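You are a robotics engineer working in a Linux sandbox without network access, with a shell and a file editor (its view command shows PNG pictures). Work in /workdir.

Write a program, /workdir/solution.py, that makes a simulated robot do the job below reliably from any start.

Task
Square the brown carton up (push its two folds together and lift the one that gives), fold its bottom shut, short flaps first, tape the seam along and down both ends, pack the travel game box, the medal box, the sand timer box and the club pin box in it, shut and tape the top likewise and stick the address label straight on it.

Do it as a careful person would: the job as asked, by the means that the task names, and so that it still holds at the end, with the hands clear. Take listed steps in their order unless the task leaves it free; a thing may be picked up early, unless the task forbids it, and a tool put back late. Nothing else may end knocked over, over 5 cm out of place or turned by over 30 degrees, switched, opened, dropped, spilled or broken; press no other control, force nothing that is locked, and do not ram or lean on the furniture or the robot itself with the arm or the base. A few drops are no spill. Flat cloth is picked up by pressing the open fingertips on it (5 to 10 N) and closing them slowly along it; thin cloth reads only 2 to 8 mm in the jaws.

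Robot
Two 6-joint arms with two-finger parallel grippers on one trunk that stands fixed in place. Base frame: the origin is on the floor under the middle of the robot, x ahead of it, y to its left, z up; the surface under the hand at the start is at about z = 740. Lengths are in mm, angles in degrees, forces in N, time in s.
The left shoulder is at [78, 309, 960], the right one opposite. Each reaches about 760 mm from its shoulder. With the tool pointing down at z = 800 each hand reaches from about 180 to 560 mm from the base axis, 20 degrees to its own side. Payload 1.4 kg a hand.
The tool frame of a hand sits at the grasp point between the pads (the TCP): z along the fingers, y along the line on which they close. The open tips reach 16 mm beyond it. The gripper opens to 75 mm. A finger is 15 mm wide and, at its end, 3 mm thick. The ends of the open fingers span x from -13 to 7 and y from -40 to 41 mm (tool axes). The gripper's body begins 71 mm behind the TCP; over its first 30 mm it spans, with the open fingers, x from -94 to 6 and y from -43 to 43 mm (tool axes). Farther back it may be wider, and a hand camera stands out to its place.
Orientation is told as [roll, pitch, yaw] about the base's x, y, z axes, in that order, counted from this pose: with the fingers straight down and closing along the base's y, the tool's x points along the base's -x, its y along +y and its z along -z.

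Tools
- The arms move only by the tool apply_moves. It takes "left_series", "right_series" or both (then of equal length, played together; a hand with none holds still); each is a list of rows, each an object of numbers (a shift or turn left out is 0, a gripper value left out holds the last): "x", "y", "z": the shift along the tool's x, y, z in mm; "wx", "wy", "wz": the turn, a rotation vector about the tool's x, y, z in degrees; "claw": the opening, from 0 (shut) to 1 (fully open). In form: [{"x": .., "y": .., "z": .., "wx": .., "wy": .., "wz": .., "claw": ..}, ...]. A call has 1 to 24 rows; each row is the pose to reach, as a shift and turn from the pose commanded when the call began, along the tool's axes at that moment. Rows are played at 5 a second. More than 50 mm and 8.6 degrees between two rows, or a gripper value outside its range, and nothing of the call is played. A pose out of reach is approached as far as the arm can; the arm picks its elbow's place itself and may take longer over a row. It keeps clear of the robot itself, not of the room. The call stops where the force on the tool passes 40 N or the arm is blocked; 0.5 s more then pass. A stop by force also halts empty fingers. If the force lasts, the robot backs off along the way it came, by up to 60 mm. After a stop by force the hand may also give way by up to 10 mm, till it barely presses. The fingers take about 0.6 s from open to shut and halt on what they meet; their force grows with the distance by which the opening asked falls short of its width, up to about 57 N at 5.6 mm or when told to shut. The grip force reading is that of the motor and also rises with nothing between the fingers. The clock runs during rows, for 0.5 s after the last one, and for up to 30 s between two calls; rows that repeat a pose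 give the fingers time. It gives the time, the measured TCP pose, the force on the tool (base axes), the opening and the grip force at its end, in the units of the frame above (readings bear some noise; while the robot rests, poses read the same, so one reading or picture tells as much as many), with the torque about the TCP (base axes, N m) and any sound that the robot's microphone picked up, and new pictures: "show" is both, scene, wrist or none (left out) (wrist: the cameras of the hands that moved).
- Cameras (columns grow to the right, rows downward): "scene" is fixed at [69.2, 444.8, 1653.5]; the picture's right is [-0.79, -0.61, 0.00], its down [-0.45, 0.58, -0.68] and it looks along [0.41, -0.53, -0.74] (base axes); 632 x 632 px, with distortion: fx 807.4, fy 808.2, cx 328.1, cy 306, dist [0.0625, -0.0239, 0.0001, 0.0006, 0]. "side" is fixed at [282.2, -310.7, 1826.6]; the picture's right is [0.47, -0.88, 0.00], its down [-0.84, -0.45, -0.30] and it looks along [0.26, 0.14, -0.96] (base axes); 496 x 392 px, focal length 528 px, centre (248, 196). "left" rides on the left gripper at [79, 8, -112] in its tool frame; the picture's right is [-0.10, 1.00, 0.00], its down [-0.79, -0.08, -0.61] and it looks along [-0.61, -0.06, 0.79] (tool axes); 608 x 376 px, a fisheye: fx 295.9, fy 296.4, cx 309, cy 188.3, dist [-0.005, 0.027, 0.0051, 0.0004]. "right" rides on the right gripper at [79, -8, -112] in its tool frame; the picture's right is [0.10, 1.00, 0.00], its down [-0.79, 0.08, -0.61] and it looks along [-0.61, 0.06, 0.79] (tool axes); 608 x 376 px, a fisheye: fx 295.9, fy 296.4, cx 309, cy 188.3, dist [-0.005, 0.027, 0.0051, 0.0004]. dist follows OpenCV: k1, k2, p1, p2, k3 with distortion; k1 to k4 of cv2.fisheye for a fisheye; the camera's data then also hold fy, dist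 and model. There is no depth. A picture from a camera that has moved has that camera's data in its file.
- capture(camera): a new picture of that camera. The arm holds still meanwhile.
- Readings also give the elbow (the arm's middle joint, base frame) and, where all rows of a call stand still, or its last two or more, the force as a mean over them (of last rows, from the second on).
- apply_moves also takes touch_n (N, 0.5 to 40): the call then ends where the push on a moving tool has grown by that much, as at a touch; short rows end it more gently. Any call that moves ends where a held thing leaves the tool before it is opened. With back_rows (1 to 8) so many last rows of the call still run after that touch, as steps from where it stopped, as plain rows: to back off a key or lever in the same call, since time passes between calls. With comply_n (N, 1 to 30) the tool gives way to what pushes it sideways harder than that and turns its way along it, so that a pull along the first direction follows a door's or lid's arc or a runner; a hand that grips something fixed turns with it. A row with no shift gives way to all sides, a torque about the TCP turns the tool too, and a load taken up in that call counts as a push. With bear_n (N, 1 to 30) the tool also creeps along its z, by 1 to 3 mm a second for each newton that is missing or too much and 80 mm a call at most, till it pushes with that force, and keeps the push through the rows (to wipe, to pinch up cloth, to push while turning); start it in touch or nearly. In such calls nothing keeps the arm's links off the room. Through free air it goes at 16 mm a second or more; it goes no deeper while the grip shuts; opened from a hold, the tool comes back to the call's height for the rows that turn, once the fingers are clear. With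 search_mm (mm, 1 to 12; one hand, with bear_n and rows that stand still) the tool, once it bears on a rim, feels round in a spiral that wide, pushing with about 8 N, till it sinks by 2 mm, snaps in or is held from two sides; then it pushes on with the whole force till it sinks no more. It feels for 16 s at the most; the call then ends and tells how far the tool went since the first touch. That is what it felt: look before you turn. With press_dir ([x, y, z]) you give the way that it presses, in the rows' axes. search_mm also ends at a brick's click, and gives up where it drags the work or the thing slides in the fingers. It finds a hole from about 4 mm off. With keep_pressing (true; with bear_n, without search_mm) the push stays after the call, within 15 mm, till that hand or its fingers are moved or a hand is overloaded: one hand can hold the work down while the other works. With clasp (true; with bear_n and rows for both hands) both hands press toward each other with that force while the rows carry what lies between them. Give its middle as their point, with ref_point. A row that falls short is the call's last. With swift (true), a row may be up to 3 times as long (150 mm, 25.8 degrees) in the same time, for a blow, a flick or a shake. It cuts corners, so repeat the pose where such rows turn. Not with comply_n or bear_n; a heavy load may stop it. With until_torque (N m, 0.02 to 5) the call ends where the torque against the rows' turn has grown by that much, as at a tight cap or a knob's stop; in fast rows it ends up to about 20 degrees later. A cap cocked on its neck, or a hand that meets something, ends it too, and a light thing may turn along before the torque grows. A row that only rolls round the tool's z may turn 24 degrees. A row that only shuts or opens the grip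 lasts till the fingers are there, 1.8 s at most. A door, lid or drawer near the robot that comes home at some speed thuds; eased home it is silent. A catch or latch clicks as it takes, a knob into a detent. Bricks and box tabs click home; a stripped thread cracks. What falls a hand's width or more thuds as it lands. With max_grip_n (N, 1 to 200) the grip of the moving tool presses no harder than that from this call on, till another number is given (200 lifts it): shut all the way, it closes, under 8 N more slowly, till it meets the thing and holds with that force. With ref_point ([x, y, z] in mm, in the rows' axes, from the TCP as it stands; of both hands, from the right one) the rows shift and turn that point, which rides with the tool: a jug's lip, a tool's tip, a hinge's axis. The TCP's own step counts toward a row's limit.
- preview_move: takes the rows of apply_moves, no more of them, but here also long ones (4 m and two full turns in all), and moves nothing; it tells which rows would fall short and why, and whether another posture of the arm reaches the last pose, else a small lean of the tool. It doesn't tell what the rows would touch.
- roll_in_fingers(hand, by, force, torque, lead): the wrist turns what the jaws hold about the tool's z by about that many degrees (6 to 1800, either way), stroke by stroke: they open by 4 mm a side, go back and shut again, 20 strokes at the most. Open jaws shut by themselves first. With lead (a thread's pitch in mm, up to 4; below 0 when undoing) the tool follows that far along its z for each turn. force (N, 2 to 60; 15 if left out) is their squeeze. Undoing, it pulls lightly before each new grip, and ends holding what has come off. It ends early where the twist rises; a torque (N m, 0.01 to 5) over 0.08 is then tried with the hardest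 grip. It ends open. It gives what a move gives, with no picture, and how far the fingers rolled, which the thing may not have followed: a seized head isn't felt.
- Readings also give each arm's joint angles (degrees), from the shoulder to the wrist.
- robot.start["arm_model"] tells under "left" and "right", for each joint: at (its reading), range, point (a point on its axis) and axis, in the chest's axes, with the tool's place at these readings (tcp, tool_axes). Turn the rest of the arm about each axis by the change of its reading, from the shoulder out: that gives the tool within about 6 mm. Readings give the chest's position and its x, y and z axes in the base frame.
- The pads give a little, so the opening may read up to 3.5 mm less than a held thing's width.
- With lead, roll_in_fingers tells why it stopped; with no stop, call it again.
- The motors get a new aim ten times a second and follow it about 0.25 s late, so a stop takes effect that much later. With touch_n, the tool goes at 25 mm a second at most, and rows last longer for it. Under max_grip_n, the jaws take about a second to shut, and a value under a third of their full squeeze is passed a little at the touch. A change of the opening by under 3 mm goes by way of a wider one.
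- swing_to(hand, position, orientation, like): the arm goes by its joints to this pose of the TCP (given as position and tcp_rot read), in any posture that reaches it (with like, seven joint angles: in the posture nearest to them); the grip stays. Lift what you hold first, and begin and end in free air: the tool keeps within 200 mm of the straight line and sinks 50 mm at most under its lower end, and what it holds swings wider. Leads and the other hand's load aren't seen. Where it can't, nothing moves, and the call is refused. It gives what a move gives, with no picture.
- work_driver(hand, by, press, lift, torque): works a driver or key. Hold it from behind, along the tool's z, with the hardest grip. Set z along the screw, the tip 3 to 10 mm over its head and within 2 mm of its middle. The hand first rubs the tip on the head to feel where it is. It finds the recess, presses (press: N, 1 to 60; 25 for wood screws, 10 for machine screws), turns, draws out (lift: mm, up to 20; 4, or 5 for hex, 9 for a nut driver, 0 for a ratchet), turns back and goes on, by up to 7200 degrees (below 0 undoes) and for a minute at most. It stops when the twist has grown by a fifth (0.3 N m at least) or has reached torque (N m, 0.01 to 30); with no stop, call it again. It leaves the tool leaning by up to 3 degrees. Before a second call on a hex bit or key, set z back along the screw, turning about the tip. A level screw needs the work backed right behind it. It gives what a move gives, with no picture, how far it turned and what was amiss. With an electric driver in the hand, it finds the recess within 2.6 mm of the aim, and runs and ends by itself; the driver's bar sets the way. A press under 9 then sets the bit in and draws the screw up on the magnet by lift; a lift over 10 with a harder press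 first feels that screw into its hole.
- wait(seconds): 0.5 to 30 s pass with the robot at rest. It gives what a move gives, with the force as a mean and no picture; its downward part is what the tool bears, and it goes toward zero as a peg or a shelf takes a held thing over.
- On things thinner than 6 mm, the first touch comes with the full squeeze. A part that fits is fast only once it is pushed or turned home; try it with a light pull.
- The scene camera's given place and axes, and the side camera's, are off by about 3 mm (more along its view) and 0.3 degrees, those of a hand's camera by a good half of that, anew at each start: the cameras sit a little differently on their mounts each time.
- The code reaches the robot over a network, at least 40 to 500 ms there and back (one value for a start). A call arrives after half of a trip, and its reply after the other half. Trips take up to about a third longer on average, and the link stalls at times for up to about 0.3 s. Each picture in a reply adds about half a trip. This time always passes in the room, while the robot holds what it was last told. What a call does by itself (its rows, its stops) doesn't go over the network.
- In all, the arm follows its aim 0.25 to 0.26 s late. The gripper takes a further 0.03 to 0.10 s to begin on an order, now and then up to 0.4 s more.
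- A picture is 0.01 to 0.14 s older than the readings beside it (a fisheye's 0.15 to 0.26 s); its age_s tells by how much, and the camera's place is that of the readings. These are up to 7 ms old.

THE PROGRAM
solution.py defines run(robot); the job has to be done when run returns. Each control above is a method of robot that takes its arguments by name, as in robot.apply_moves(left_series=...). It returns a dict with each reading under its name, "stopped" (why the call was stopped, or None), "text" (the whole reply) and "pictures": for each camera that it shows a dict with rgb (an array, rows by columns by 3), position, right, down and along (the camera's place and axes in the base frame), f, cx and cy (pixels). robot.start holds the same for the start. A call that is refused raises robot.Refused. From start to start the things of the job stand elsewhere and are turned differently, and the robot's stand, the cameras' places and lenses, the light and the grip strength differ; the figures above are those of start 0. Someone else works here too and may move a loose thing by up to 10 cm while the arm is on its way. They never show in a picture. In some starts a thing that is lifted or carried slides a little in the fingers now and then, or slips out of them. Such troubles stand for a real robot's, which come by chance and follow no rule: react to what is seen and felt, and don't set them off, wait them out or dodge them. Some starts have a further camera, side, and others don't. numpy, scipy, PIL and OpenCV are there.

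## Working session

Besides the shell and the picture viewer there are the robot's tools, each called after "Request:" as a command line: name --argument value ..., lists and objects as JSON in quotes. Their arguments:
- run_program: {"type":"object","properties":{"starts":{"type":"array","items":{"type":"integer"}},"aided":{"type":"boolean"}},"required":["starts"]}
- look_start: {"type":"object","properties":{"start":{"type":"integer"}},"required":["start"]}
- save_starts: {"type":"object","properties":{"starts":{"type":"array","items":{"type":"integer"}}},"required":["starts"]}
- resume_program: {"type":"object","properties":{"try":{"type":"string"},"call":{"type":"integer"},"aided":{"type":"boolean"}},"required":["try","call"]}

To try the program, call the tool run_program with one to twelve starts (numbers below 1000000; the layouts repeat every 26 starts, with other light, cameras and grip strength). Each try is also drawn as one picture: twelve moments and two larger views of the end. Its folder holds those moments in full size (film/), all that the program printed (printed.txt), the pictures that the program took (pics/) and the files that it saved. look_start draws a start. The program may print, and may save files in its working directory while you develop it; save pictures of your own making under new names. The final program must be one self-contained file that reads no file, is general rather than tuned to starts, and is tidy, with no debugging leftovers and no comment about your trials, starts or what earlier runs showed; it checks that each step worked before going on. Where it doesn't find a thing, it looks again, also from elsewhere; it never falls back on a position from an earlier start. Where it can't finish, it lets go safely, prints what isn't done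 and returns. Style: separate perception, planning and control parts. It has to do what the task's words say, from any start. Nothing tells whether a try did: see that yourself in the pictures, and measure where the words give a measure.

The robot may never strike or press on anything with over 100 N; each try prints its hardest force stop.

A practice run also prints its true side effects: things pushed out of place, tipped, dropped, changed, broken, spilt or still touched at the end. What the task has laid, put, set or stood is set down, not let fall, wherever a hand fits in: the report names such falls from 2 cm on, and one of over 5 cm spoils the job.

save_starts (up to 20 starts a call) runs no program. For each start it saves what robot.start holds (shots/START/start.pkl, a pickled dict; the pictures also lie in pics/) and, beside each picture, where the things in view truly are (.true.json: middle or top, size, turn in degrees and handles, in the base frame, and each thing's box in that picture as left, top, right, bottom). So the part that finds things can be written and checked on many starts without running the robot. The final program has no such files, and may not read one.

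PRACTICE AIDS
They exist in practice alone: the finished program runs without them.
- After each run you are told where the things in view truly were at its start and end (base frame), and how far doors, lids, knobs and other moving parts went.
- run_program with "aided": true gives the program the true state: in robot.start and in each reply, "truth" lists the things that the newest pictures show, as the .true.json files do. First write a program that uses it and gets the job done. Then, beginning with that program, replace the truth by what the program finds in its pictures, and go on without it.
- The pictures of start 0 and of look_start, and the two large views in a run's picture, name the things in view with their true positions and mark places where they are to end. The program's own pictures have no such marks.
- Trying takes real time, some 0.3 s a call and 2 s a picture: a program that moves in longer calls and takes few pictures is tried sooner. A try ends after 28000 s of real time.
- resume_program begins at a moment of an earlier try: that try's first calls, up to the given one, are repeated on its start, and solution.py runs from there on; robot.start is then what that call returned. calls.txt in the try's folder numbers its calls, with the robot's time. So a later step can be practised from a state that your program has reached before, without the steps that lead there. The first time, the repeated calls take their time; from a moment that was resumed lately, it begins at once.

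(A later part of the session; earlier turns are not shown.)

```bash
cd /workdir; cat p/f_placing.py
```

```text
# =============================================================================
# PLANNING: picking and placing
# =============================================================================
TAPING_GRASP = pose([-57, -17, -1], axes(mix(-Z, X, 30), y=-Y))
Grasps = namedtuple("Grasps", "T cost width")                   # poses of the tool in a thing's frame
Goals = namedtuple("Goals", "paths cost")                       # for each goal, a thing's poses on its way down
Transfer = namedtuple("Transfer", "hand grasp width path cost seize")      # the fingers close at seize, and then hold at grasp
ASKEW = sorted(itertools.product((0, -10, 10, -20, 20), repeat=2), key=lambda pair: abs(pair[0]) + 1.2 * abs(pair[1]))[:-4]


def grasps_of(thing):
    """From above, leaning about the line on which the fingers close; the gun by its handle, close to its weight."""
    if isinstance(thing, Gun):
        lean, flip = grid(range(20, 51, 5), (-1, 1))
        on_edge = abs(thing.rest[2, 2]) < 0.5
        R = thing.rest[:3, :3].T @ axes(mix(-Z, X, lean), y=np.multiply.outer(flip, Y))
        T = pose(vec(-50, -17, 0) + (8 if on_edge else -3) * thing.rest[2, :3], R)
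        return Grasps(T, np.abs(lean - 28) / 5, np.full(len(T), Gun.HANDLE_HEIGHT if on_edge else Gun.HANDLE_WIDTH))
    depths = sorted({16, np.clip(thing.size[2] - 8, 16, 26)})
    turn, lean, offset, depth = grid((0, 90, 180, 270), range(-55, 56, 5), range(-22, 23, 11), depths)
    width, length = thing.size[np.int32(turn % 180 == 0)], thing.size[np.int32(turn % 180 != 0)]
    ahead = np.clip(offset + 8 * sin(lean), 14 - length / 2, length / 2 - 14)
    tips = ahead[:, None] * level(turn) + (thing.size[2] / 2 - depth)[:, None] * Z
    T = reach(tips, axes(mix(-Z, level(turn), lean), y=level(turn + 90))).T
    cost = np.abs(lean) / 6 + np.abs(offset) * 14 / length + np.maximum(0, width - 53) * 2 + (depths[-1] - depth) * 0.6
    return Grasps(T[width < 62], cost[width < 62], width[width < 62])


def askew(T, twist, tilt):
    """Grasps with the hand turned about its fingertips. As the fingers close, they turn the thing to match."""
    R = turned(Z, twist) @ Rotation.from_rotvec(tilt * np.cross(T[:, :3, 1], Z), degrees=True).as_matrix() @ T[:, :3, :3]
    return reach(T[:, :3, 3] + T[:, :3, :3] @ TIP, R).T


def body(thing):
    """Balls that stand for a thing, in its own frame."""
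    if isinstance(thing, Gun):
        return Gun.BALLS
    radius = max(thing.parts()[0].half[2], 8.0)
    x, y = grid(*[np.linspace(-h, h, int(h / 9) + 2) for h in thing.parts()[0].half[:2] - radius + 3])
    return np.column_stack([x, y, 0 * x, 0 * x + radius])


def onto_table(places, cost):
    return Goals(np.stack([shifted(places, 45 * Z), places], 1), cost)


def transfer(thing, goals, boxes, hands=HANDS, grasps=None, needed=ROOM_NEEDED, turn=(0, 0)):
    """How one hand best takes a thing to one of the goals. A thing with no pose may lie anywhere."""
    grasps = grasps or grasps_of(thing)
    seizes = askew(grasps.T, *turn)
    lifts = [] if thing.T is None else [thing.T, shifted(thing.T, 45 * Z)]

    def plan(option):
        hand, width = option
        reachable = grasps.width == width
        for T in lifts:
            q = joint_angles(hand, T @ seizes)
            reachable &= joint_margin(q) > MARGIN_NEEDED
            if reachable.any():
                reachable[reachable] = room_of(hand, q[reachable], working_shape(hand, width + 8), boxes) > needed
        k, g = (index.astype(int) for index in grid(np.flatnonzero(reachable), range(len(goals.paths))))
        if not len(k):
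            raise Trouble(f"the {hand} hand has no reach")
        stages = [(Aim(T @ grasps.T[k]), boxes) for T in np.swapaxes(goals.paths[g], 0, 1)[::-1]]
        stages += [(Aim(T @ seizes[k]), boxes) for T in lifts]
        choice = choose(hand, stages, grasps.cost[k] + goals.cost[g], width + 8, needed=needed)
        k, g = k[choice.index], g[choice.index]
        return Transfer(hand, grasps.T[k], width, goals.paths[g], choice.cost, seizes[k])

    return cheapest(itertools.product(hands, set(grasps.width)), plan)[1]


def any_transfer(thing, goals, boxes, hands=HANDS):
    """A transfer; if the thing is hard to get at, one that takes it askew."""
    return cheapest(ASKEW, lambda turn: transfer(thing, goals, boxes, hands, turn=turn), enough=1)[1]


def free_places(thing, xs, ys, yaws, table, boxes, room):
    """Level poses at which a thing would lie on bare table, clear of some boxes; and how clear."""
    x, y, yaw = grid(xs, ys, yaws)
    T = pose(np.column_stack([x, y, 0 * x + TABLE + thing.rise]), turned(Z, yaw))
    balls = placed(T, body(thing))
    rim = balls[..., :3] + (balls[..., 3:] + 12) * unit(balls[..., :3] - T[:, None, :3, 3])
    T, balls = T[table.holds(rim)], balls[table.holds(rim)]
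    clear = room_to_boxes(balls, [box for box in boxes if box is not TABLE_TOP])
    return T[clear > room], clear[clear > room]


def suited(places, hand, grasp, opening, boxes, count):
    """Of some places, those at which a hand can use a grasp with the most ease."""
    q = joint_angles(hand, places @ grasp)
    margin = np.minimum(joint_margin(q), joint_margin(joint_angles(hand, shifted(places @ grasp, 70 * Z))))
    places, q, margin = (values[margin > MARGIN_NEEDED + 4] for values in (places, q, margin))
    if not len(places):
        raise Trouble("there is no free place in reach")
    room = room_of(hand, q, working_shape(hand, opening), [box for box in boxes if box is not TABLE_TOP])
    cost = np.maximum(0, 25 - margin) + 3 * np.maximum(0, ROOM_WANTED - room)
    best = np.argsort(cost)[:count]
    return places[best], cost[best]


def parking(item, table, boxes, keep_out):
    """A transfer that takes an item out of some zones, or else nearer to where both hands get at it."""
    def plan(zones):
        places, room = free_places(item, range(260, 680, 20), range(-60, 420, 20), range(0, 360, 30), table, boxes + zones, 16)
        away = norm(places[:, :2, 3] - [390, 130])
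        cost = away / 15 + np.maximum(0, 32 - room) + np.maximum(0, places[:, 0, 3] - 560) / 5 + angle_between(places, item.T) / 60
        cost[(away > norm(item.centre[:2] - [390, 130]) - 50) & (not zones)] = np.inf
        best = np.argsort(cost)[:200 if zones else 2000:2 if zones else 13]
        return any_transfer(item, onto_table(places[best], cost[best]), boxes)

    return cheapest([[box._replace(half=box.half - [8, 8, 0]) for box in keep_out], []], plan, enough=1)[1]


def turning_gun(gun, table, boxes, keep_out):
    """A transfer that lays the gun so that the right hand can take it for taping."""
    places, _ = free_places(gun, range(380, 620, 30), range(-720, -400, 25), range(10, 100, 8), table, boxes + keep_out, 20)
    places, cost = suited(places, "right", TAPING_GRASP, 50, boxes, 150)
    cost = cost + distance(places, gun.T) / 40 + angle_between(places, gun.T) / 10
    return any_transfer(gun, onto_table(places, cost), boxes, ["right"])


def righting(gun, table, boxes):
    """A transfer that sets a fallen gun down so far over that it settles on its next side."""
    flat, paths, costs = Gun.fallen(-Z, 0, 0, 0), [], []
    places, room = free_places(flat, range(360, 620, 30), range(-740, -400, 30), range(0, 360, 15), table, boxes, 25)
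    places, room = places[np.argsort(-room)[:400]], np.sort(room)[::-1][:400]
    hub_side = np.sign(gun.rest[1, 2])
    for roll in (78, -78) if gun.rest[2, 2] < -0.5 else hub_side * vec(38, 50):
        R = rotation(roll * X)
        tilted = gun.changed(T=pose(R=R) @ gun.rest)
        ends = shifted(places @ tilted.T, (tilted.rise - flat.rise) * Z)
        paths.append(np.stack([shifted(ends, 45 * places[:, :3, :3] @ R[:, 2] + 15 * Z), ends], 1))
        costs.append(np.maximum(0, 70 - room) / 5 + distance(places, gun.T) / 30 + angle_between(ends, gun.T) / 20)
    return any_transfer(gun, Goals(np.vstack(paths), np.concatenate(costs)), boxes, ["right"])


def homing(gun, home, boxes):
    """A transfer that lays the gun at its own place, or close to it."""
    x, y, yaw = grid(range(-20, 21, 10), range(-20, 21, 10), range(-18, 19, 6))
    places = home.T @ pose(np.column_stack([x, y, 0 * x]), turned(Z, yaw))
    return any_transfer(gun, onto_table(places, np.hypot(x, y) / 2 + np.abs(yaw)), boxes, ["right"])


# Where each item goes: what it lies on, and its place across the carton. All keep to the middle of its length,
# out of the short flaps' way.
SLOTS = {"travel game box": (None, 31.0), "medal box": ("travel game box", 34.0),
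         "sand timer box": (None, -30.0), "club pin box": ("sand timer box", -30.0)}


def into_carton(item, carton, packed):
    """Goals in an item's slot. The hand comes down in the middle and swings the item out toward the long wall."""
    below, across = SLOTS[item.name]
    aside = {name: apply(inv(carton.T), other.centre)[1] for name, other in packed.items()}
    if below in packed:
        across += np.clip(aside[below] - SLOTS[below][1], -12, 12)
    floor = max([TABLE + 2 * BOARD] + [other.centre[2] + other.rise for name, other in packed.items()
                                       if abs(aside[name] - across) < (other.size[1] + item.size[1]) / 2 - 6])
    along, inset, tilt = grid((0, 4, 8), (0, 3, 6), (0, 5, 10, 14))
    side, rise = np.sign(across), floor + item.size[2] / 2 + item.size[1] / 2 * sin(tilt)
    over = carton.lid + FLAP + 12 - floor
    path = []
    for up, share, ease in ((over, 0, 8), (0.7 * over, 0, 0), (0.43 * over, 0.45, 0), (0.19 * over, 0.9, 0), (0, 1, 0)):
        p = lid_point(carton, along, (across - side * inset) * share) * [1, 1, 0] + np.multiply.outer(rise + up, Z)
        path.append(pose(p, carton.T[:3, :3] @ turned(X, side * tilt * share + ease)))
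    return Goals(np.stack(path, 1), along / 2 + 2.2 * inset + tilt / 2)


def packing(item, carton, packed, table, boxes):
    """The transfer that packs an item, or else one that lays it where a hand can take it for that; and which it is."""
    goals, grasps = into_carton(item, carton, packed), grasps_of(item)
    grasps = Grasps(*(field[grasps.width == item.size[1]] for field in grasps))
    about = boxes + carton.boxes()
    ideal = transfer(item.changed(T=None), goals, about, grasps=grasps, needed=0)
    try:
        direct = transfer(item, goals, about, grasps=grasps, needed=0)
        if direct.cost < ideal.cost + 14:
            return direct, True
    except Trouble:
        pass
    places, _ = free_places(item, range(240, 560, 20), range(-420, 200, 20), range(0, 360, 15), table, about, 25)
    places, cost = suited(places[places[:, 1, 3] > min(item.centre[1], 0) - 120], ideal.hand, ideal.grasp, 75, about, 120)
    return any_transfer(item, onto_table(places, cost), about), False


class Labelling:
    """The left hand takes the label by its free end and lays it on the near flap; the right one presses it on."""

    BITE, OPENING, ACROSS = 16.0, 22.0, -40.0

    def __init__(self, label, carton, boxes):
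        options = grid(range(-40, 41, 10), range(15, 36, 5), (-1, 1))
        about = boxes + carton.boxes()
        stages = [(self.take(label.T, back, options), about) for back in (0, 45)]
        stages += [(self.take(shifted(label.T, 60 * Z), 30, options), about), (self.lay(carton, 8, style=options), about)]
        choice = choose("left", stages, np.abs(options[0]) / 2 + np.abs(options[1] - 20), self.OPENING, needed=2)
        self.style = [option[choice.index] for option in options]
        self.straight_grasp = self.take(pose(), steeper=-self.style[1]).T      # lifted, the label lies along the fingers
        R = ORIENTATIONS[slant(ORIENTATIONS, -Z) < 51]
        stages = [(self.press(carton, along, 0, up, R=R), about) for along, up in ((30, 0), (30, 40))]
        self.R = R[choose("right", stages, np.abs(slant(R, -Z) - 20) / 3, other_arm=choice.arm[3:]).index]

    def take(self, T, back=0.0, style=None, steeper=0.0):
        """The aim at which the fingers have the free end of a label at T between them, or are back from there."""
        swing, pitch, flip = style or self.style
        R = axes(mix(level(swing), -Z, pitch), y=np.multiply.outer(flip, Z))
        R = T[:3, :3] @ rotation(steeper * Y) @ R
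        return reach(apply(T, [self.BITE - Label.HALF[0] - back, 0, 0]), R)

    def goal(self, carton):
        return pose(lid_point(carton, 0, self.ACROSS), carton.T[:3, :3])

    def lay(self, carton, up, back=0.0, style=None):
        return self.take(shifted(self.goal(carton), up * Z), back, style, steeper=15)

    def press(self, carton, along, across, up=0.0, force=0.0, R=None):
        return touch(apply(self.goal(carton), [along, across, up]), self.R if R is None else R, -Z, force)


# =============================================================================
# PLANNING: where to work
# =============================================================================
def zone(carton, left, right, near, far, height=200.0):
    """A box on the table that reaches this far from the carton's middle."""
    middle = pose([(right - left) / 2, (far - near) / 2, 0])
    return Box(on_table(*carton.centre[:2], TABLE, carton.yaw) @ middle, vec((left + right) / 2, (near + far) / 2, height))


def room_between(zones, boxes):
    """How far some zones are from the things that stand on the table."""
    x, y = grid(np.linspace(-1, 1, 17), np.linspace(-1, 1, 13))
    points = np.vstack([apply(T, np.column_stack([x, y, 0 * x]) * half + 15 * Z) for T, half, _ in zones])
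    return room_to_boxes(np.column_stack([points, 0 * points[:, 0]]), [box for box in boxes if box is not TABLE_TOP])


def work_zone(place):
    return zone(place, 165, 175, 128, 128)


def work_place(carton, label, table, boxes):
    """The standing carton at a place where all the work on it is in reach."""
    x, y, yaw = grid(range(385, 481, 10), range(-280, -159, 15), (-55, -50, -46))
    standing = carton.skewed(90).rolled()
    for i in np.argsort(np.hypot(1.3 * (x - 405), y + 220) + 3 * np.abs(yaw + 50)):
        place = standing.at(x[i], y[i], yaw[i])
        if x[i] > table.edge + 88 and room_between([zone(place, 120, 120, 115, 115)], boxes) > 5:
            upright = place.folded(WALLS, 90, LOWER).resting()
            try:
                Labelling(label, upright.folded(WALLS, 90), boxes)
                for stage in (place, upright):
                    Folding(stage.folded(SHORT, 90), LONG, boxes)
                    Folding(stage, SHORT, boxes)
                return place
            except Trouble:
                continue
    raise Trouble("there is no room to work")


def turning_place(place, table, boxes):
    """The standing carton close to the work place, where the hands can roll it in any of its ways."""
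    dx, dy, yaw = grid(range(-15, 61, 15), range(-30, 76, 15), (-85, -90, -95))

    def plan(i):
        spot = place.at(place.centre[0] + dx[i], place.centre[1] + dy[i], yaw[i])
        if room_between(turning_zones(spot)[:1], boxes) < 5:
            raise Trouble("there is no room to turn the carton")
        shut = spot.folded(WALLS, 90)
        plans = [Clasping(stage, spot, boxes, taped=True) for stage in (shut, shut.rolled())] + [Clasping(spot.rolled(), spot, boxes)]
        plans.append(Folding(spot, SHORT, boxes, floppy=True))
        Slide(place.folded(WALLS, 90), spot, boxes)
        return Choice(spot, max(plan.cost for plan in plans) + effort[i] / 5, ())

    effort = np.hypot(dx, dy - 45) + 2 * np.abs(yaw + 90)
    return cheapest(np.argsort(effort), plan, enough=4)[1].index


def turning_zones(spot):
    """What the carton and the low left hand pass over."""
    return [zone(spot, 135, 135, 130, 130), zone(spot, 330, 0, 35, 75)]


def shadow(place):
    """Where the carton would keep the hands from an item."""
    return zone(place.at(*place.centre[:2], -90), 200, 400, -90, 500)


def track(carton, goal):
    """What the flat carton passes over on its way to a goal."""
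    return [zone(between(carton, goal, share), 188, 188, 126, 126) for share in np.linspace(1, 0, 6)]


def squaring_zones(flat, spot):
    """What the carton passes over from the squaring place on to the turning place, and what the hands do."""
    return ([zone(between(flat.skewed(90), spot, share), 115, 115, 128, 128) for share in np.linspace(0, 1, 5)]
            + [zone(flat, 205, 205, 60, 60), zone(flat, 300, 0, 110, 75)])


def next_stop(carton, goal, boxes):
    """Where to slide the flat carton first: to the goal if that way is free, or else to a place from which it is."""
    least = min(4, room_between(track(carton, goal)[-1:], boxes) - 2)
    dx, dy = grid(range(-120, 41, 40), range(-120, 121, 30))
    stops = [carton.at(carton.centre[0] + dx[i], carton.centre[1] + dy[i], carton.yaw) for i in np.argsort(np.hypot(dx, dy))[1:]]
    for stop in [goal, *stops]:
        if room_between(track(carton, stop) + track(stop, goal), boxes) > least:
            return stop
    raise Trouble("there is no way for the flat carton")


def squaring_place(carton, spot, table, boxes):
    """The flat carton where it can be squared up (where it lies, if that will do), and its next stop on the way."""
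    dx, dy, yaw = grid(range(-140, 61, 20), range(-120, 161, 20), (carton.yaw, -100, -94, -88, -82))
    effort = np.hypot(dx, dy) + 2 * np.abs(wrap(yaw - carton.yaw))
    effort[effort < 30] *= 20
    for i in np.argsort(effort):
        flat = carton.at(carton.centre[0] + dx[i], carton.centre[1] + dy[i], yaw[i])
        if not -104 < flat.yaw < -72 or Squaring.folds(flat, 2)[:, 0].min() < table.edge + 70:
            continue
        if room_between(squaring_zones(flat, spot)[:-1] + track(flat, flat)[:int(effort[i] > 0)], boxes) < 4:
            continue
        with contextlib.suppress(Trouble):
            if Clasping(flat.skewed(90), spot, boxes).cost + Squaring(flat, boxes).cost < (50 if effort[i] else 75):
                Clasping(flat.skewed(90).nudged({"x": 8, "rz": 4}), spot, boxes)          # squaring shifts it a little
                return flat, next_stop(carton, flat, boxes)
    raise Trouble("there is no room to square the carton")
```

```bash
cd /workdir; cat p/b_things.py
```

```text
# =============================================================================
# MODELS: the things of the job
# =============================================================================
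CARTON, GUN, LABEL = "carton", "tape gun", "address label"
RIGID = ("x", "y", "z", "rx", "ry", "rz")


class Thing:
    """A pose, and the angles of whatever bends."""

    WEIGHT, MASS_CENTRE = 0.6, np.zeros(3)
    LEAST_SUPPORT = 0.5                                         # the share of its outline that a match must show
    rest = np.eye(4)                                            # how it is turned from lying as it should

    def __init__(self, T, angles=None):
        self.T, self.angles = T, angles or {}

    def changed(self, **fields):
        twin = object.__new__(type(self))
        twin.__dict__.update(self.__dict__, **fields)
        return twin

    def bent(self, angles):
        return self.changed(angles={**self.angles, **angles})

    def nudged(self, steps):
        """The thing after small steps along or about its level axes (RIGID) and of its angles."""
        motion = [steps.get(key, 0.0) for key in RIGID]
        thing = self.bent({key: self.angles[key] + step for key, step in steps.items() if key not in RIGID})
        thing.T = self.T @ inv(self.rest) @ pose(motion[:3], rotation(motion[3:])) @ self.rest
        return thing

    @property
    def centre(self):
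        return self.T[:3, 3]

    @property
    def yaw(self):
        return heading(self.T[:3, 0])

    def spread(self, loose=()):
        """What may differ from a good guess, and by how much."""
        return {"x": 15.0, "y": 15.0, "rz": 8.0, **dict.fromkeys(loose, 5.0)}

    def parts(self):
        """Its boxes in its own frame."""
        raise NotImplementedError

    def boxes(self):
        return [box._replace(T=self.T @ box.T) for box in self.parts()]

    def obstacles(self):
        return self.boxes()

    @property
    def rise(self):
        """The height of its middle over its lowest point."""
        def depth(T, half, is_round):
            slopes = np.abs(T[2, :3])
            return (half[0] * norm(slopes[:2]) + half[2] * slopes[2] if is_round else half @ slopes) - T[2, 3]

        return self.centre[2] + max(depth(*box) for box in self.boxes())


# The carton's inner length and width, its board, and the length of its flaps.
LENGTH, WIDTH, BOARD, FLAP = 220.0, 150.0, 3.5, 75.0
WALLS = ("near", "right", "far", "left")
SHORT, LONG = ("left", "right"), ("far", "near")
HALF_WALL = {"near": 50.5, "far": 50.5, "left": 47.0, "right": 47.0}
UPPER, LOWER = 1, -1
HALF_LENGTH = LENGTH / 2 + BOARD


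class Carton(Thing):
    """Its frame is level when it rests, in the middle of the tube, with x along the long walls to the right.

    Standing, the tube's axis is z and the flaps (wall, UPPER) are on top. Lying, the "near" wall is on the
    table and the UPPER flaps point along y. "skew" is the angle between a long and a short wall.
    """

    LEAST_SUPPORT = 0.56

    def __init__(self, x, y, yaw):
        super().__init__(on_table(x, y, 0, yaw), {"skew": 2.0, **{(w, e): 0.0 for w in WALLS for e in (UPPER, LOWER)}})
        self.lying = True
        self.T = self.resting().T

    def panels(self):
        """Walls and flaps by name, as boxes in the carton's frame; a panel's z points inward."""
        across = WIDTH / 2 * level(self.angles["skew"])
        corners = [LENGTH / 2 * a * X + b * across for a, b in ((-1, -1), (1, -1), (1, 1), (-1, 1))]
        tube = pose(R=np.column_stack([X, Z, Y]) if self.lying else np.eye(3))
        panels = {}
        for wall, a, b in zip(WALLS, corners, corners[1:] + corners[:1]):
            along, half, height = tube[:3, :3] @ unit(b - a), norm(b - a) / 2, HALF_WALL[wall]
            inward = tube[:3, :3] @ vec(a[1] - b[1], b[0] - a[0], 0) / (2 * half)
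            middle, up = tube[:3, :3] @ (a + b) / 2, tube[:3, 2]
            panels[wall] = Box(pose(middle - inward * BOARD / 2, np.column_stack([along, up, inward])),
                               vec(half, height, BOARD / 2))
            for end in (UPPER, LOWER):
                c, s = cos(self.angles[wall, end]), sin(self.angles[wall, end])
                out, face = c * end * up + s * inward, c * inward - s * end * up
                panels[wall, end] = Box(pose(middle + end * height * up + out * FLAP / 2 - face * BOARD / 2,
                                             np.column_stack([along, out, face])), vec(half - 2.5, FLAP / 2, BOARD / 2))
        return panels

    def parts(self):
        return list(self.panels().values())

    def spread(self, loose=()):
        springy = [key for key, angle in self.angles.items() if 10 < angle != 90]
        return super().spread([*springy, *loose])

    def resting(self):
        """The carton level on the table, with its middle where it is."""
        depth = max(np.abs(box.T[2, :3]) @ box.half - box.T[2, 3] for box in self.parts())
        return self.changed(T=on_table(*self.centre[:2], TABLE + depth, self.yaw))

    def at(self, x, y, yaw):
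        return self.changed(T=on_table(x, y, self.centre[2], yaw))

    def skewed(self, skew):
        """The lying carton at another skew, with its lowest wall where it is."""
        slide = WIDTH / 2 * (cos(skew) - cos(self.angles["skew"]))
        return self.nudged({"x": slide}).bent({"skew": skew}).resting()

    def sheared(self, skew):
        """The standing carton at another skew, with its short walls facing as before."""
        return self.at(*self.centre[:2], self.yaw + self.angles["skew"] - skew).bent({"skew": skew})

    def rolled(self):
        """The carton after a quarter turn about its length, with its near side going up."""
        if self.lying:
            flaps = {(wall, -end): self.angles[wall, end] for wall in WALLS for end in (UPPER, LOWER)}
            return self.changed(lying=False).bent(flaps).resting()
        opposite = {"near": "far", "far": "near", "left": "left", "right": "right"}
        flaps = {(opposite[wall], end): self.angles[wall, end] for wall in WALLS for end in (UPPER, LOWER)}
        return self.changed(lying=True).bent({**flaps, "skew": 180 - self.angles["skew"]}).resting()

    def folded(self, walls, angle, end=UPPER):
        return self.bent({(wall, end): angle for wall in walls})

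    def flap_point(self, wall, angle, radius):
        """A point on the outside of an upper flap at this angle, the way out along the flap, and the way into it."""
        T = self.T @ self.folded([wall], angle).panels()[wall, UPPER].T
        return apply(T, [0, radius - FLAP / 2, -BOARD / 2]), T[:3, 1], T[:3, 2]

    @property
    def flat(self):
        return self.lying and self.angles["skew"] < 10

    @property
    def top(self):
        """The height of the lying carton, or of the standing one when it is shut."""
        return self.centre[2] + WIDTH / 2 * sin(self.angles["skew"]) + BOARD if self.lying else self.lid

    @property
    def lid(self):
        """The height of the standing carton when it is shut."""
        return self.centre[2] + HALF_WALL["near"] + BOARD


class Item(Thing):
    """One of the boxes to pack; x runs along its longer level side."""

    SIZES = {"travel game box": (115, 52, 34), "medal box": (56, 50, 26), "sand timer box": (85, 34, 34),
             "club pin box": (60, 40, 24)}

    def __init__(self, name, T, size=None):
        super().__init__(T)
        self.name, self.size = name, vec(*(size or self.SIZES[name]))

    def parts(self):
        return [Box(pose(), self.size / 2)]


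def lid_point(carton, along, across, up=0.0):
    offset = np.multiply.outer(along, carton.T[:3, 0]) + np.multiply.outer(across, carton.T[:3, 1])
    return vec(*carton.centre[:2], carton.lid + up) + offset


class Gun(Thing):
    """The tape gun. It lies on its side with x toward the roller and the tape's way out on its -y side."""

    ROLLER, ROLLER_RADIUS = vec(141, -50, 0), 12.5
    HEIGHT, HANDLE_WIDTH, HANDLE_HEIGHT, WEIGHT, MASS_CENTRE = 29.0, 22.0, 32.0, 4.2, vec(20, 0, 0)
    ROLL, HANDLE = vec(37, 7, 0), vec(-86, -17, 0)
    BALLS = np.vstack([rod((-140, -17, 0), (-20, -17, 0), 20, 20), rod((60, -30, 0), (115, -35, 0), 28, 20),
                       [[*(vec(37, 7, 0) + 30 * level(a)), 29] for a in range(0, 360, 45)],
                       rod((141, -50, -18), (141, -50, 18), 12.5, 18)])

    DOWNS = -Z, level(111), level(263), Z                       # where down can be: lying, on either edge, overturned

    @classmethod
    def fallen(cls, down, x, y, yaw):
        """The gun at rest with this way of its own downward, and its roll over a place."""
        gun = cls(on_table(x, y, 0, yaw) @ pose(R=axes(-down, x=X).T) @ pose(-cls.ROLL))
        return gun.changed(T=shifted(gun.T, (TABLE + gun.rise - gun.centre[2]) * Z), rest=pose(R=axes(-down, x=X).T))

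    @property
    def upright(self):
        return self.rest[2, 2] > 0.9

    @property
    def rise(self):
        return self.HEIGHT if self.T[2, 2] > 0.99 else super().rise

    def spread(self, loose=()):
        return {**super().spread(), **({} if self.upright else {"z": 2.0, "rx": 2.0, "ry": 2.0})}

    def parts(self):
        return [Box(pose(self.HANDLE), vec(64, 11, 16)), Box(pose(self.ROLL), vec(55, 55, 24), True),
                Box(pose(self.ROLL + 24 * Z), vec(37, 37, 1), True), Box(pose(self.ROLLER), vec(12.5, 12.5, 26), True)]

    def obstacles(self):
        return self.boxes() + [Box(self.T @ pose([95, -30, 0]), vec(50, 28, 29))]


class Label(Thing):
    """The address label; x runs along its length, away from its free end."""

    HALF, HEIGHT = vec(48, 32, 0.2), 75.0

    def spread(self, loose=()):
        return {**super().spread(), "z": 1.5}

    def parts(self):
        return [Box(pose(), self.HALF)]

    def feeder(self):
        """The feeder that the label lies on."""
        return Box(self.T @ pose([33, 0, -self.HEIGHT / 2 - 0.5]), vec(61, 60, self.HEIGHT / 2))

    def obstacles(self):
        return [self.feeder(), Box(self.T @ pose(-3 * Z), self.HALF + 3)]


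CELL = 5.0
MAP_X, MAP_Y = np.arange(150, 900, CELL), np.arange(-850, 500, CELL)


class Table(namedtuple("Table", "edge bare walls")):
    """The x of the front edge, a map of the top (true where nothing unknown is), and boxes round what stands there."""

    def holds(self, points):
        """Whether the table is bare under each set of points."""
        i = np.clip((points[..., 0] - MAP_X[0]) / CELL, 0, len(MAP_X) - 1).astype(int)
        j = np.clip((points[..., 1] - MAP_Y[0]) / CELL, 0, len(MAP_Y) - 1).astype(int)
        return (self.bare[i, j] & (points[..., 0] > self.edge)).all(-1)
```

```bash
cd /workdir; cat p/m_control.py; cat p/z_dev.py
```

```text
# =============================================================================
# CONTROL
# =============================================================================
STIFFNESS = np.radians(vec(80, 80, 80, 10, 10, 10) * 1000)      # N mm for each degree that a joint gives
FRICTION_LAG = vec(0.11, 0.36, 0.26, 0.28, 0.2, 0.18)           # degrees by which a joint stays behind
NOTHING = np.zeros((0, 4))

Load = namedtuple("Load", "balls weight centre", defaults=[NOTHING, 0.0, np.zeros(3)])     # in the tool frame


class Stopped(Trouble):
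    """The robot ended a move early."""


class Arms:
    """Moves the soft arms. Aims are true poses; commands allow for joint errors, friction, load and wanted force."""

    def __init__(self, robot, calibration):
        self.robot, self.calibration = robot, calibration
        self.reading, self.cameras = robot.start, list(robot.start["pictures"])
        self.sounds = ""
        self.load = {hand: Load() for hand in HANDS}
        self.command, self.aim, self.lead, self.bias = {}, {}, {}, {}
        self.adrift = set()                                     # hands whose commanded pose is only roughly known
        for hand in HANDS:
            self.restart(hand)

    def measured(self, hand):
        roll_pitch_yaw = Rotation.from_euler("xyz", self.reading[hand + "_tcp_rot"], degrees=True)
        return pose(self.reading[hand + "_position"], roll_pitch_yaw.as_matrix() @ FINGERS_DOWN)

    def restart(self, hand):
        """Take the measured pose as the commanded one, as the robot does after a stop."""
        self.command[hand], self.aim[hand] = self.measured(hand), Aim(self.tool(hand))
        self.lead[hand], self.bias[hand] = np.zeros(6), np.zeros(3)

    def anchor(self, hand):
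        """With the hand at rest in free air, tell its commanded pose from its readings, if that is in doubt."""
        if hand in self.adrift:
            load, q = self.load[hand], self.readings(hand)
            sag = Posture(hand, q).levers(load.centre)[:, 2] * load.weight / STIFFNESS
            self.command[hand] = self.measured(hand) @ inv(Posture(hand, q).tool) @ Posture(hand, q + sag + self.lead[hand]).tool
            self.aim[hand], self.bias[hand] = Aim(self.tool(hand)), np.zeros(3)

    def let_up(self):
        """Stop pressing: aim both hands at where they are."""
        for hand in HANDS:
            self.aim[hand], self.bias[hand] = Aim(self.tool(hand)), np.zeros(3)
        self.play({hand: [self.aim[hand]] * 2 for hand in HANDS})

    def readings(self, hand):
        return np.delete(self.reading[hand + "_joint angles"], 2)

    def joints(self, hand):
        return self.readings(hand) + self.calibration.joints(hand, self.readings(hand))

    def tool(self, hand):
        return Posture(hand, self.joints(hand)).tool

    def opening(self, hand):
        return max(0.0, self.reading[hand + "_width"])

    def shape(self, hand, opening=None):
        return np.vstack([hand_balls(hand, self.opening(hand) if opening is None else opening), self.load[hand].balls])

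    def balls(self, hand):
        return whole_arm(hand, self.joints(hand), self.shape(hand))

    def point(self, hand):
        """Where the working point of a hand is."""
        return apply(self.tool(hand), self.aim[hand].point)

    def miss(self, hand):
        """From the working point to where it should be."""
        return apply(self.aim[hand].T, self.aim[hand].point) - self.point(hand)

    def push(self, hand):
        """The force that a hand puts on the world at its working point, from how far its joints have given."""
        posture, load = Posture(hand, self.joints(hand)), self.load[hand]
        torque = (joint_angles(hand, self.command[hand]) - self.lead[hand] - self.readings(hand)) * STIFFNESS
        torque = np.nan_to_num(torque) - posture.levers(load.centre)[:, 2] * load.weight
        trust = 1 / (FRICTION_LAG * STIFFNESS)
        return np.linalg.lstsq(posture.levers(self.aim[hand].point) * trust[:, None], torque * trust, rcond=None)[0]

    def commands(self, hand, aims):
        """The poses to command for a series of aims."""
        load = self.load[hand]
        q = joint_angles(hand, np.array([shifted(aim.T, self.bias[hand]) for aim in aims]))
        if np.any(joint_margin(q) < -4):
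            raise Trouble(f"a pose is out of the {hand} arm's reach")
        before = joint_angles(hand, self.aim[hand].T)
        result = []
        for aim, angles in zip(aims, q):
            posture = Posture(hand, angles)
            torque = posture.levers(aim.point) @ aim.force + posture.levers(load.centre)[:, 2] * load.weight
            moved = np.nan_to_num(joint_angles(hand, aim.T) - before)
            self.lead[hand] = np.clip(self.lead[hand] + 0.7 * moved, -FRICTION_LAG, FRICTION_LAG)
            before = before + moved
            result.append(angles - self.calibration.joints(hand, angles) + torque / STIFFNESS + self.lead[hand])
        return list(Posture(hand, np.clip(result, JOINT_LOW + 1, JOINT_HIGH - 1)).tool)

    def play(self, paths, openings=None, **options):
        """Play one series of aims for each hand, together, one aim a row."""
        count = max(len(path) for path in paths.values())
        wanted = {hand: [self.command[hand]] + self.commands(hand, path + path[-1:] * (count - len(path)))
                  for hand, path in paths.items()}
        rows = {hand: [] for hand in paths}
        for i in range(count):
            parts = max(math.ceil(max(distance(*w[i:i + 2]) / 49, angle_between(*w[i:i + 2]) / 8.4, 1)) for w in wanted.values())
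            for hand, w in wanted.items():
                rows[hand] += [blend(w[i], w[i + 1], (k + 1) / parts) for k in range(parts)]
        for first in range(0, len(next(iter(rows.values()))), 24):
            self.send({hand: series[first:first + 24] for hand, series in rows.items()}, openings or {}, options)
        self.aim.update({hand: path[-1] for hand, path in paths.items()})

    def send(self, poses, openings, options):
        arguments = {}
        for hand, series in poses.items():
            steps = inv(self.command[hand]) @ np.array(series)
            claw = {"claw": float(np.clip(openings[hand] / FULL_OPENING, 0, 1))} if hand in openings else {}
            arguments[hand + "_series"] = [dict(zip(("x", "y", "z", "wx", "wy", "wz"), row), **claw)
                                           for row in np.hstack([steps[:, :3, 3], rotation_vector(steps)]).tolist()]
        try:
            self.take(self.robot.apply_moves(**arguments, **options))
        except self.robot.Refused as refusal:
            raise Trouble(f"a move was refused: {refusal}") from refusal
        self.command.update({hand: series[-1] for hand, series in poses.items()})
        stopped, text = self.reading["stopped"], self.reading["text"]
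        if stopped or "out of reach" in text:
            hands = [hand for hand in HANDS if stopped or f"{hand} hand out of reach" in text] or poses
            self.adrift.update(hands)
            shortfalls = re.findall(r"short by ([\d.]+) mm and ([\d.]+) degrees", text)
            if stopped or any(float(mm) + 3 * float(degrees) > 25 for mm, degrees in shortfalls):
                for hand in hands:
                    self.restart(hand)
                raise Stopped(stopped or "a row was out of reach")

    def take(self, reply):
        self.reading = reply
        self.sounds += " ".join(line for line in reply["text"].splitlines() if "heard" in line)

    def move(self, goals, step=40.0, spin=7.5, rest=0, openings=None, **options):
        """Move hands in straight lines through their aims, by at most step mm and spin degrees a row."""
        goals = {hand: aims if isinstance(aims, list) else [aims] for hand, aims in goals.items()}
        paths = {hand: [self.aim[hand]] for hand in goals}
        for k in range(max(len(aims) for aims in goals.values())):
            legs = {hand: (paths[hand][-1], aims[min(k, len(aims) - 1)]) for hand, aims in goals.items()}
            count = max(math.ceil(max(distance(a.T, b.T) / step, angle_between(a.T, b.T) / spin,
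                                      norm(a.force - b.force) * 3 / step, 1)) for a, b in legs.values())
            for hand, (a, b) in legs.items():
                paths[hand] += [a.toward(b, (i + 1) / count) for i in range(count)]
        rows = {hand: path[1:] + path[-1:] * rest for hand, path in paths.items()}
        for tries_left in range(5, -1, -1):
            try:
                return self.play(rows, openings, **options)
            except Stopped as stop:                             # a flap that gets away from the fingers is no loss
                if "held thing" not in str(stop) or any(self.load[hand].weight for hand in HANDS) or not tries_left:
                    raise
                with contextlib.suppress(Stopped):              # the fingers go on best while the hands are still
                    self.send({hand: [self.command[hand]] * 2 for hand in goals}, openings or {}, options)
                rows = {hand: path[-1:] * 2 for hand, path in paths.items()}

    def servo(self, goals, step=8.0, gain=0.7, firm=True, **options):
        """Move, then add part of each hand's miss to its later commands; unless firm, not along its force."""
        self.move(goals, step, **options)
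        misses = {hand: self.miss(hand) for hand in goals}
        for hand, miss in misses.items():
            along = 0 * X if firm else unit(self.aim[hand].force)
            self.bias[hand] = np.clip(self.bias[hand] + gain * (miss - along * (miss @ along)), -25, 25)
        return misses

    def settle(self, goals, step=20.0, within=1.5, **options):
        """Move in free air until the hands are truly at their aims."""
        for _ in range(4):
            if max(norm(miss) for miss in self.servo(goals, step, **options).values()) < within:
                return
            goals = {hand: self.aim[hand] for hand in goals}

    def travel(self, hand, aim, boxes, opening=None):
        """Take a hand to an aim by any free way. The fingers go to the opening at the start."""
        self.anchor(hand)
        goal = joint_angles(hand, aim.T)
        if joint_margin(goal) < 0:
            raise Trouble(f"a place is out of the {hand} arm's reach")
        shape = self.shape(hand) if opening is None else np.vstack([self.shape(hand), hand_balls(hand, opening)])
        corners = route(hand, self.joints(hand), goal, shape, boxes, self.balls(OTHER[hand]))
        path = []
        for a, b in zip(corners, corners[1:]):
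            T = Posture(hand, np.linspace(a, b, 21)).tool
            count = math.ceil(20 * max((distance(T[:-1], T[1:]) / 44).max(), (angle_between(T[:-1], T[1:]) / 7.6).max(), 0.05))
            path += [Aim(T, point=aim.point) for T in Posture(hand, np.linspace(a, b, count + 1)[1:]).tool]
        self.bias[hand] = np.zeros(3)
        self.play({hand: path + path[-1:]}, None if opening is None else {hand: opening})
        if hand in self.adrift:
            self.anchor(hand)
            self.adrift.remove(hand)
            self.move({hand: path[-1]}, rest=1)

    def feel(self, hands, height):
        """Learn from hands whose working points rest on a surface at this height."""
        for hand in hands:
            self.calibration.touched(hand, self.readings(hand), self.aim[hand].point, height)

    def grip(self, hand, opening, force=200):
        self.play({hand: [self.aim[hand]] * 3}, {hand: opening}, max_grip_n=force)

    def wait(self, seconds):
        for part in np.diff(np.append(np.arange(0, seconds, 30), seconds)):
            self.take(self.robot.wait(seconds=float(part)))

    def look(self, *cameras, bare=False):
        """New views from those of the cameras that are there; unless bare, what the hands hold is masked."""
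        joints = {hand: self.readings(hand) for hand in HANDS}
        shapes = {hand: (self.opening(hand), NOTHING if bare else self.load[hand].balls) for hand in HANDS}
        return [View(camera, self.robot.capture(camera=camera)["pictures"][camera], joints, shapes, self.calibration)
                for camera in cameras if camera in self.cameras]




# ---- DEV ----
import sys, builtins, pickle, glob, os, time, traceback
np.set_printoptions(precision=1, suppress=True, linewidth=200)
_LOG = open("log.txt", "a")
def log(*a): builtins.print(f"[{Spy.n}]", *a, file=_LOG, flush=True)
class Spy:
    troubles = 0; wall = {}; began = time.time(); n = 0; truth = {}; fresh = []; now = 0
    def __init__(self, robot): self.robot, self.start, self.Refused = robot, robot.start, robot.Refused
    def __getattr__(self, name):
        def call(**k):
            t0 = time.time(); r = getattr(self.robot, name)(**k); w = Spy.wall.setdefault(name, [0, 0]); w[0] += 1; w[1] = round(w[1] + time.time() - t0, 1); Spy.n += 1; Spy.now = r.get("time", Spy.now)
            for t in r.get("truth") or []: Spy.truth[t["name"]] = t; Spy.fresh.append(t["name"])
            extra = [l for l in r["text"].split("\n") if l and not l.startswith(("stops so", "time", "left_", "right_", "chest", "left joints", "right joints", "taken"))]
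            if extra and name != "capture": log("TEXT", extra)
            return r
        return call
_look = Arms.look
def truth_of(name):
    T = Spy.truth; f = lambda t: f"{t['centre']} {t.get('yaw')}"
    if name == "carton":
        walls = [T[k]["centre"] for k in ("brown carton", "brown carton back wall") if k in T]
        now = {"".join(w[0] if w != "back" else "k" for w in k.split()[2:]): round(t["now"]) for k, t in T.items() if "now" in t and "carton" in k}
        return f"{np.mean(walls, 0) if len(walls) == 2 else walls} {T.get('brown carton', {}).get('yaw')} " + " ".join(f"{k}{v}" for k, v in sorted(now.items()))
    return [f(t) for k, t in T.items() if k == name]
def _spy_look(self, *cameras, **k):
    Spy.truth = {}
    n = Spy.n; views = _look(self, *cameras, **k)
    with open("views.pkl", "ab") as f:
        for i, v in enumerate(views):
            pickle.dump(dict(n=n + i + 1, first=n + 1, camera=v.camera, joints=v.joints, shapes=v.shapes, errors=(self.calibration.errors.copy(), self.calibration.firmness.astype(np.float32)), truth=dict(Spy.truth)), f)
    return views
Arms.look = _spy_look
_travel = Arms.travel
def _spy_travel(self, hand, *a, **k):
    _travel(self, hand, *a, **k)
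    if VERBOSE > 1 or norm(self.miss(hand)) > 7: log("travel", hand, "miss", self.miss(hand), f"{angle_between(self.aim[hand].T, self.tool(hand)):.1f}")
Arms.travel = _spy_travel
def _pack(o):
    if isinstance(o, (Thing, Calibration, Labelling)): return ("@obj", type(o).__name__, _pack(o.__dict__))
    if isinstance(o, tuple) and hasattr(o, "_fields"): return ("@nt", type(o).__name__, _pack(list(o)))
    if isinstance(o, dict): return {k: _pack(v) for k, v in o.items() if k != "pictures"}
    if isinstance(o, (list, tuple)): return type(o)(_pack(v) for v in o)
    return o
def _unpack(o):
    if isinstance(o, tuple) and o and isinstance(o[0], str) and o[0] == "@obj":
        t = object.__new__(globals()[o[1]]); t.__dict__.update(_unpack(o[2])); return t
    if isinstance(o, tuple) and o and isinstance(o[0], str) and o[0] == "@nt": return globals()[o[1]](*_unpack(o[2]))
    if isinstance(o, dict): return {k: _unpack(v) for k, v in o.items()}
    if isinstance(o, (list, tuple)): return type(o)(_unpack(v) for v in o)
    return o
def run(robot):
    spy = Spy(robot); job = Job(spy); first = 0; saved = {}
    if robot.start["time"] > 1:
        key = (round(robot.start["time"], 1), *np.round(robot.start["left_joint angles"]))
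        best = None
        for f in sorted(glob.glob("/workdir/runs/*/steps.pkl"))[::-1]:
            try: saved = pickle.load(open(f, "rb"))
            except Exception: continue
            for n, v in saved.items():
                r = v[2].get("reading", {}) if len(v) == 3 else {}
                if "time" in r:
                    d = abs(r["time"] - robot.start["time"]) * 0.02 + sum(np.abs(np.subtract(r[h + "_joint angles"], robot.start[h + "_joint angles"])).max() for h in HANDS)
                    if best is None or d < best[0]: best = d, f, n, saved
            if best and best[0] < 0.01: break
        d, f, n, saved = best; log("resumed", f, n, round(d, 2))
        saved = {k: v for k, v in saved.items() if k <= n}
        first, state, arms = _unpack(saved[n]); Spy.n = n; Spy.now = robot.start["time"]
        job.__dict__.update(state); job.arms.__dict__.update(arms); job.arms.calibration = job.calibration
    for i, (name, step) in list(enumerate(job.steps()))[first:first + STEPS if STEPS else STOP]:
        t0 = time.process_time(); log("==", i, name, f"t={Spy.now:.0f}")
        try: job.attempt(step) if hasattr(job, "attempt") else step()
        except Exception:
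            log("FAILED", " > ".join(f"{f.name}:{f.lineno}" for f in traceback.extract_tb(sys.exc_info()[2])[1:]), repr(sys.exc_info()[1])); builtins.print("FAILED", name); return
        saved[Spy.n] = _pack((i + 1, {k: v for k, v in job.__dict__.items() if k != "arms"}, {k: v for k, v in job.arms.__dict__.items() if k not in ("robot", "calibration")}))
        pickle.dump(saved, open("steps.pkl", "wb")); log(f"   done, cpu {time.process_time() - t0:.0f} wall {time.time() - Spy.began:.0f}", Spy.wall)
    builtins.print("all done", Spy.n, Spy.now)
```

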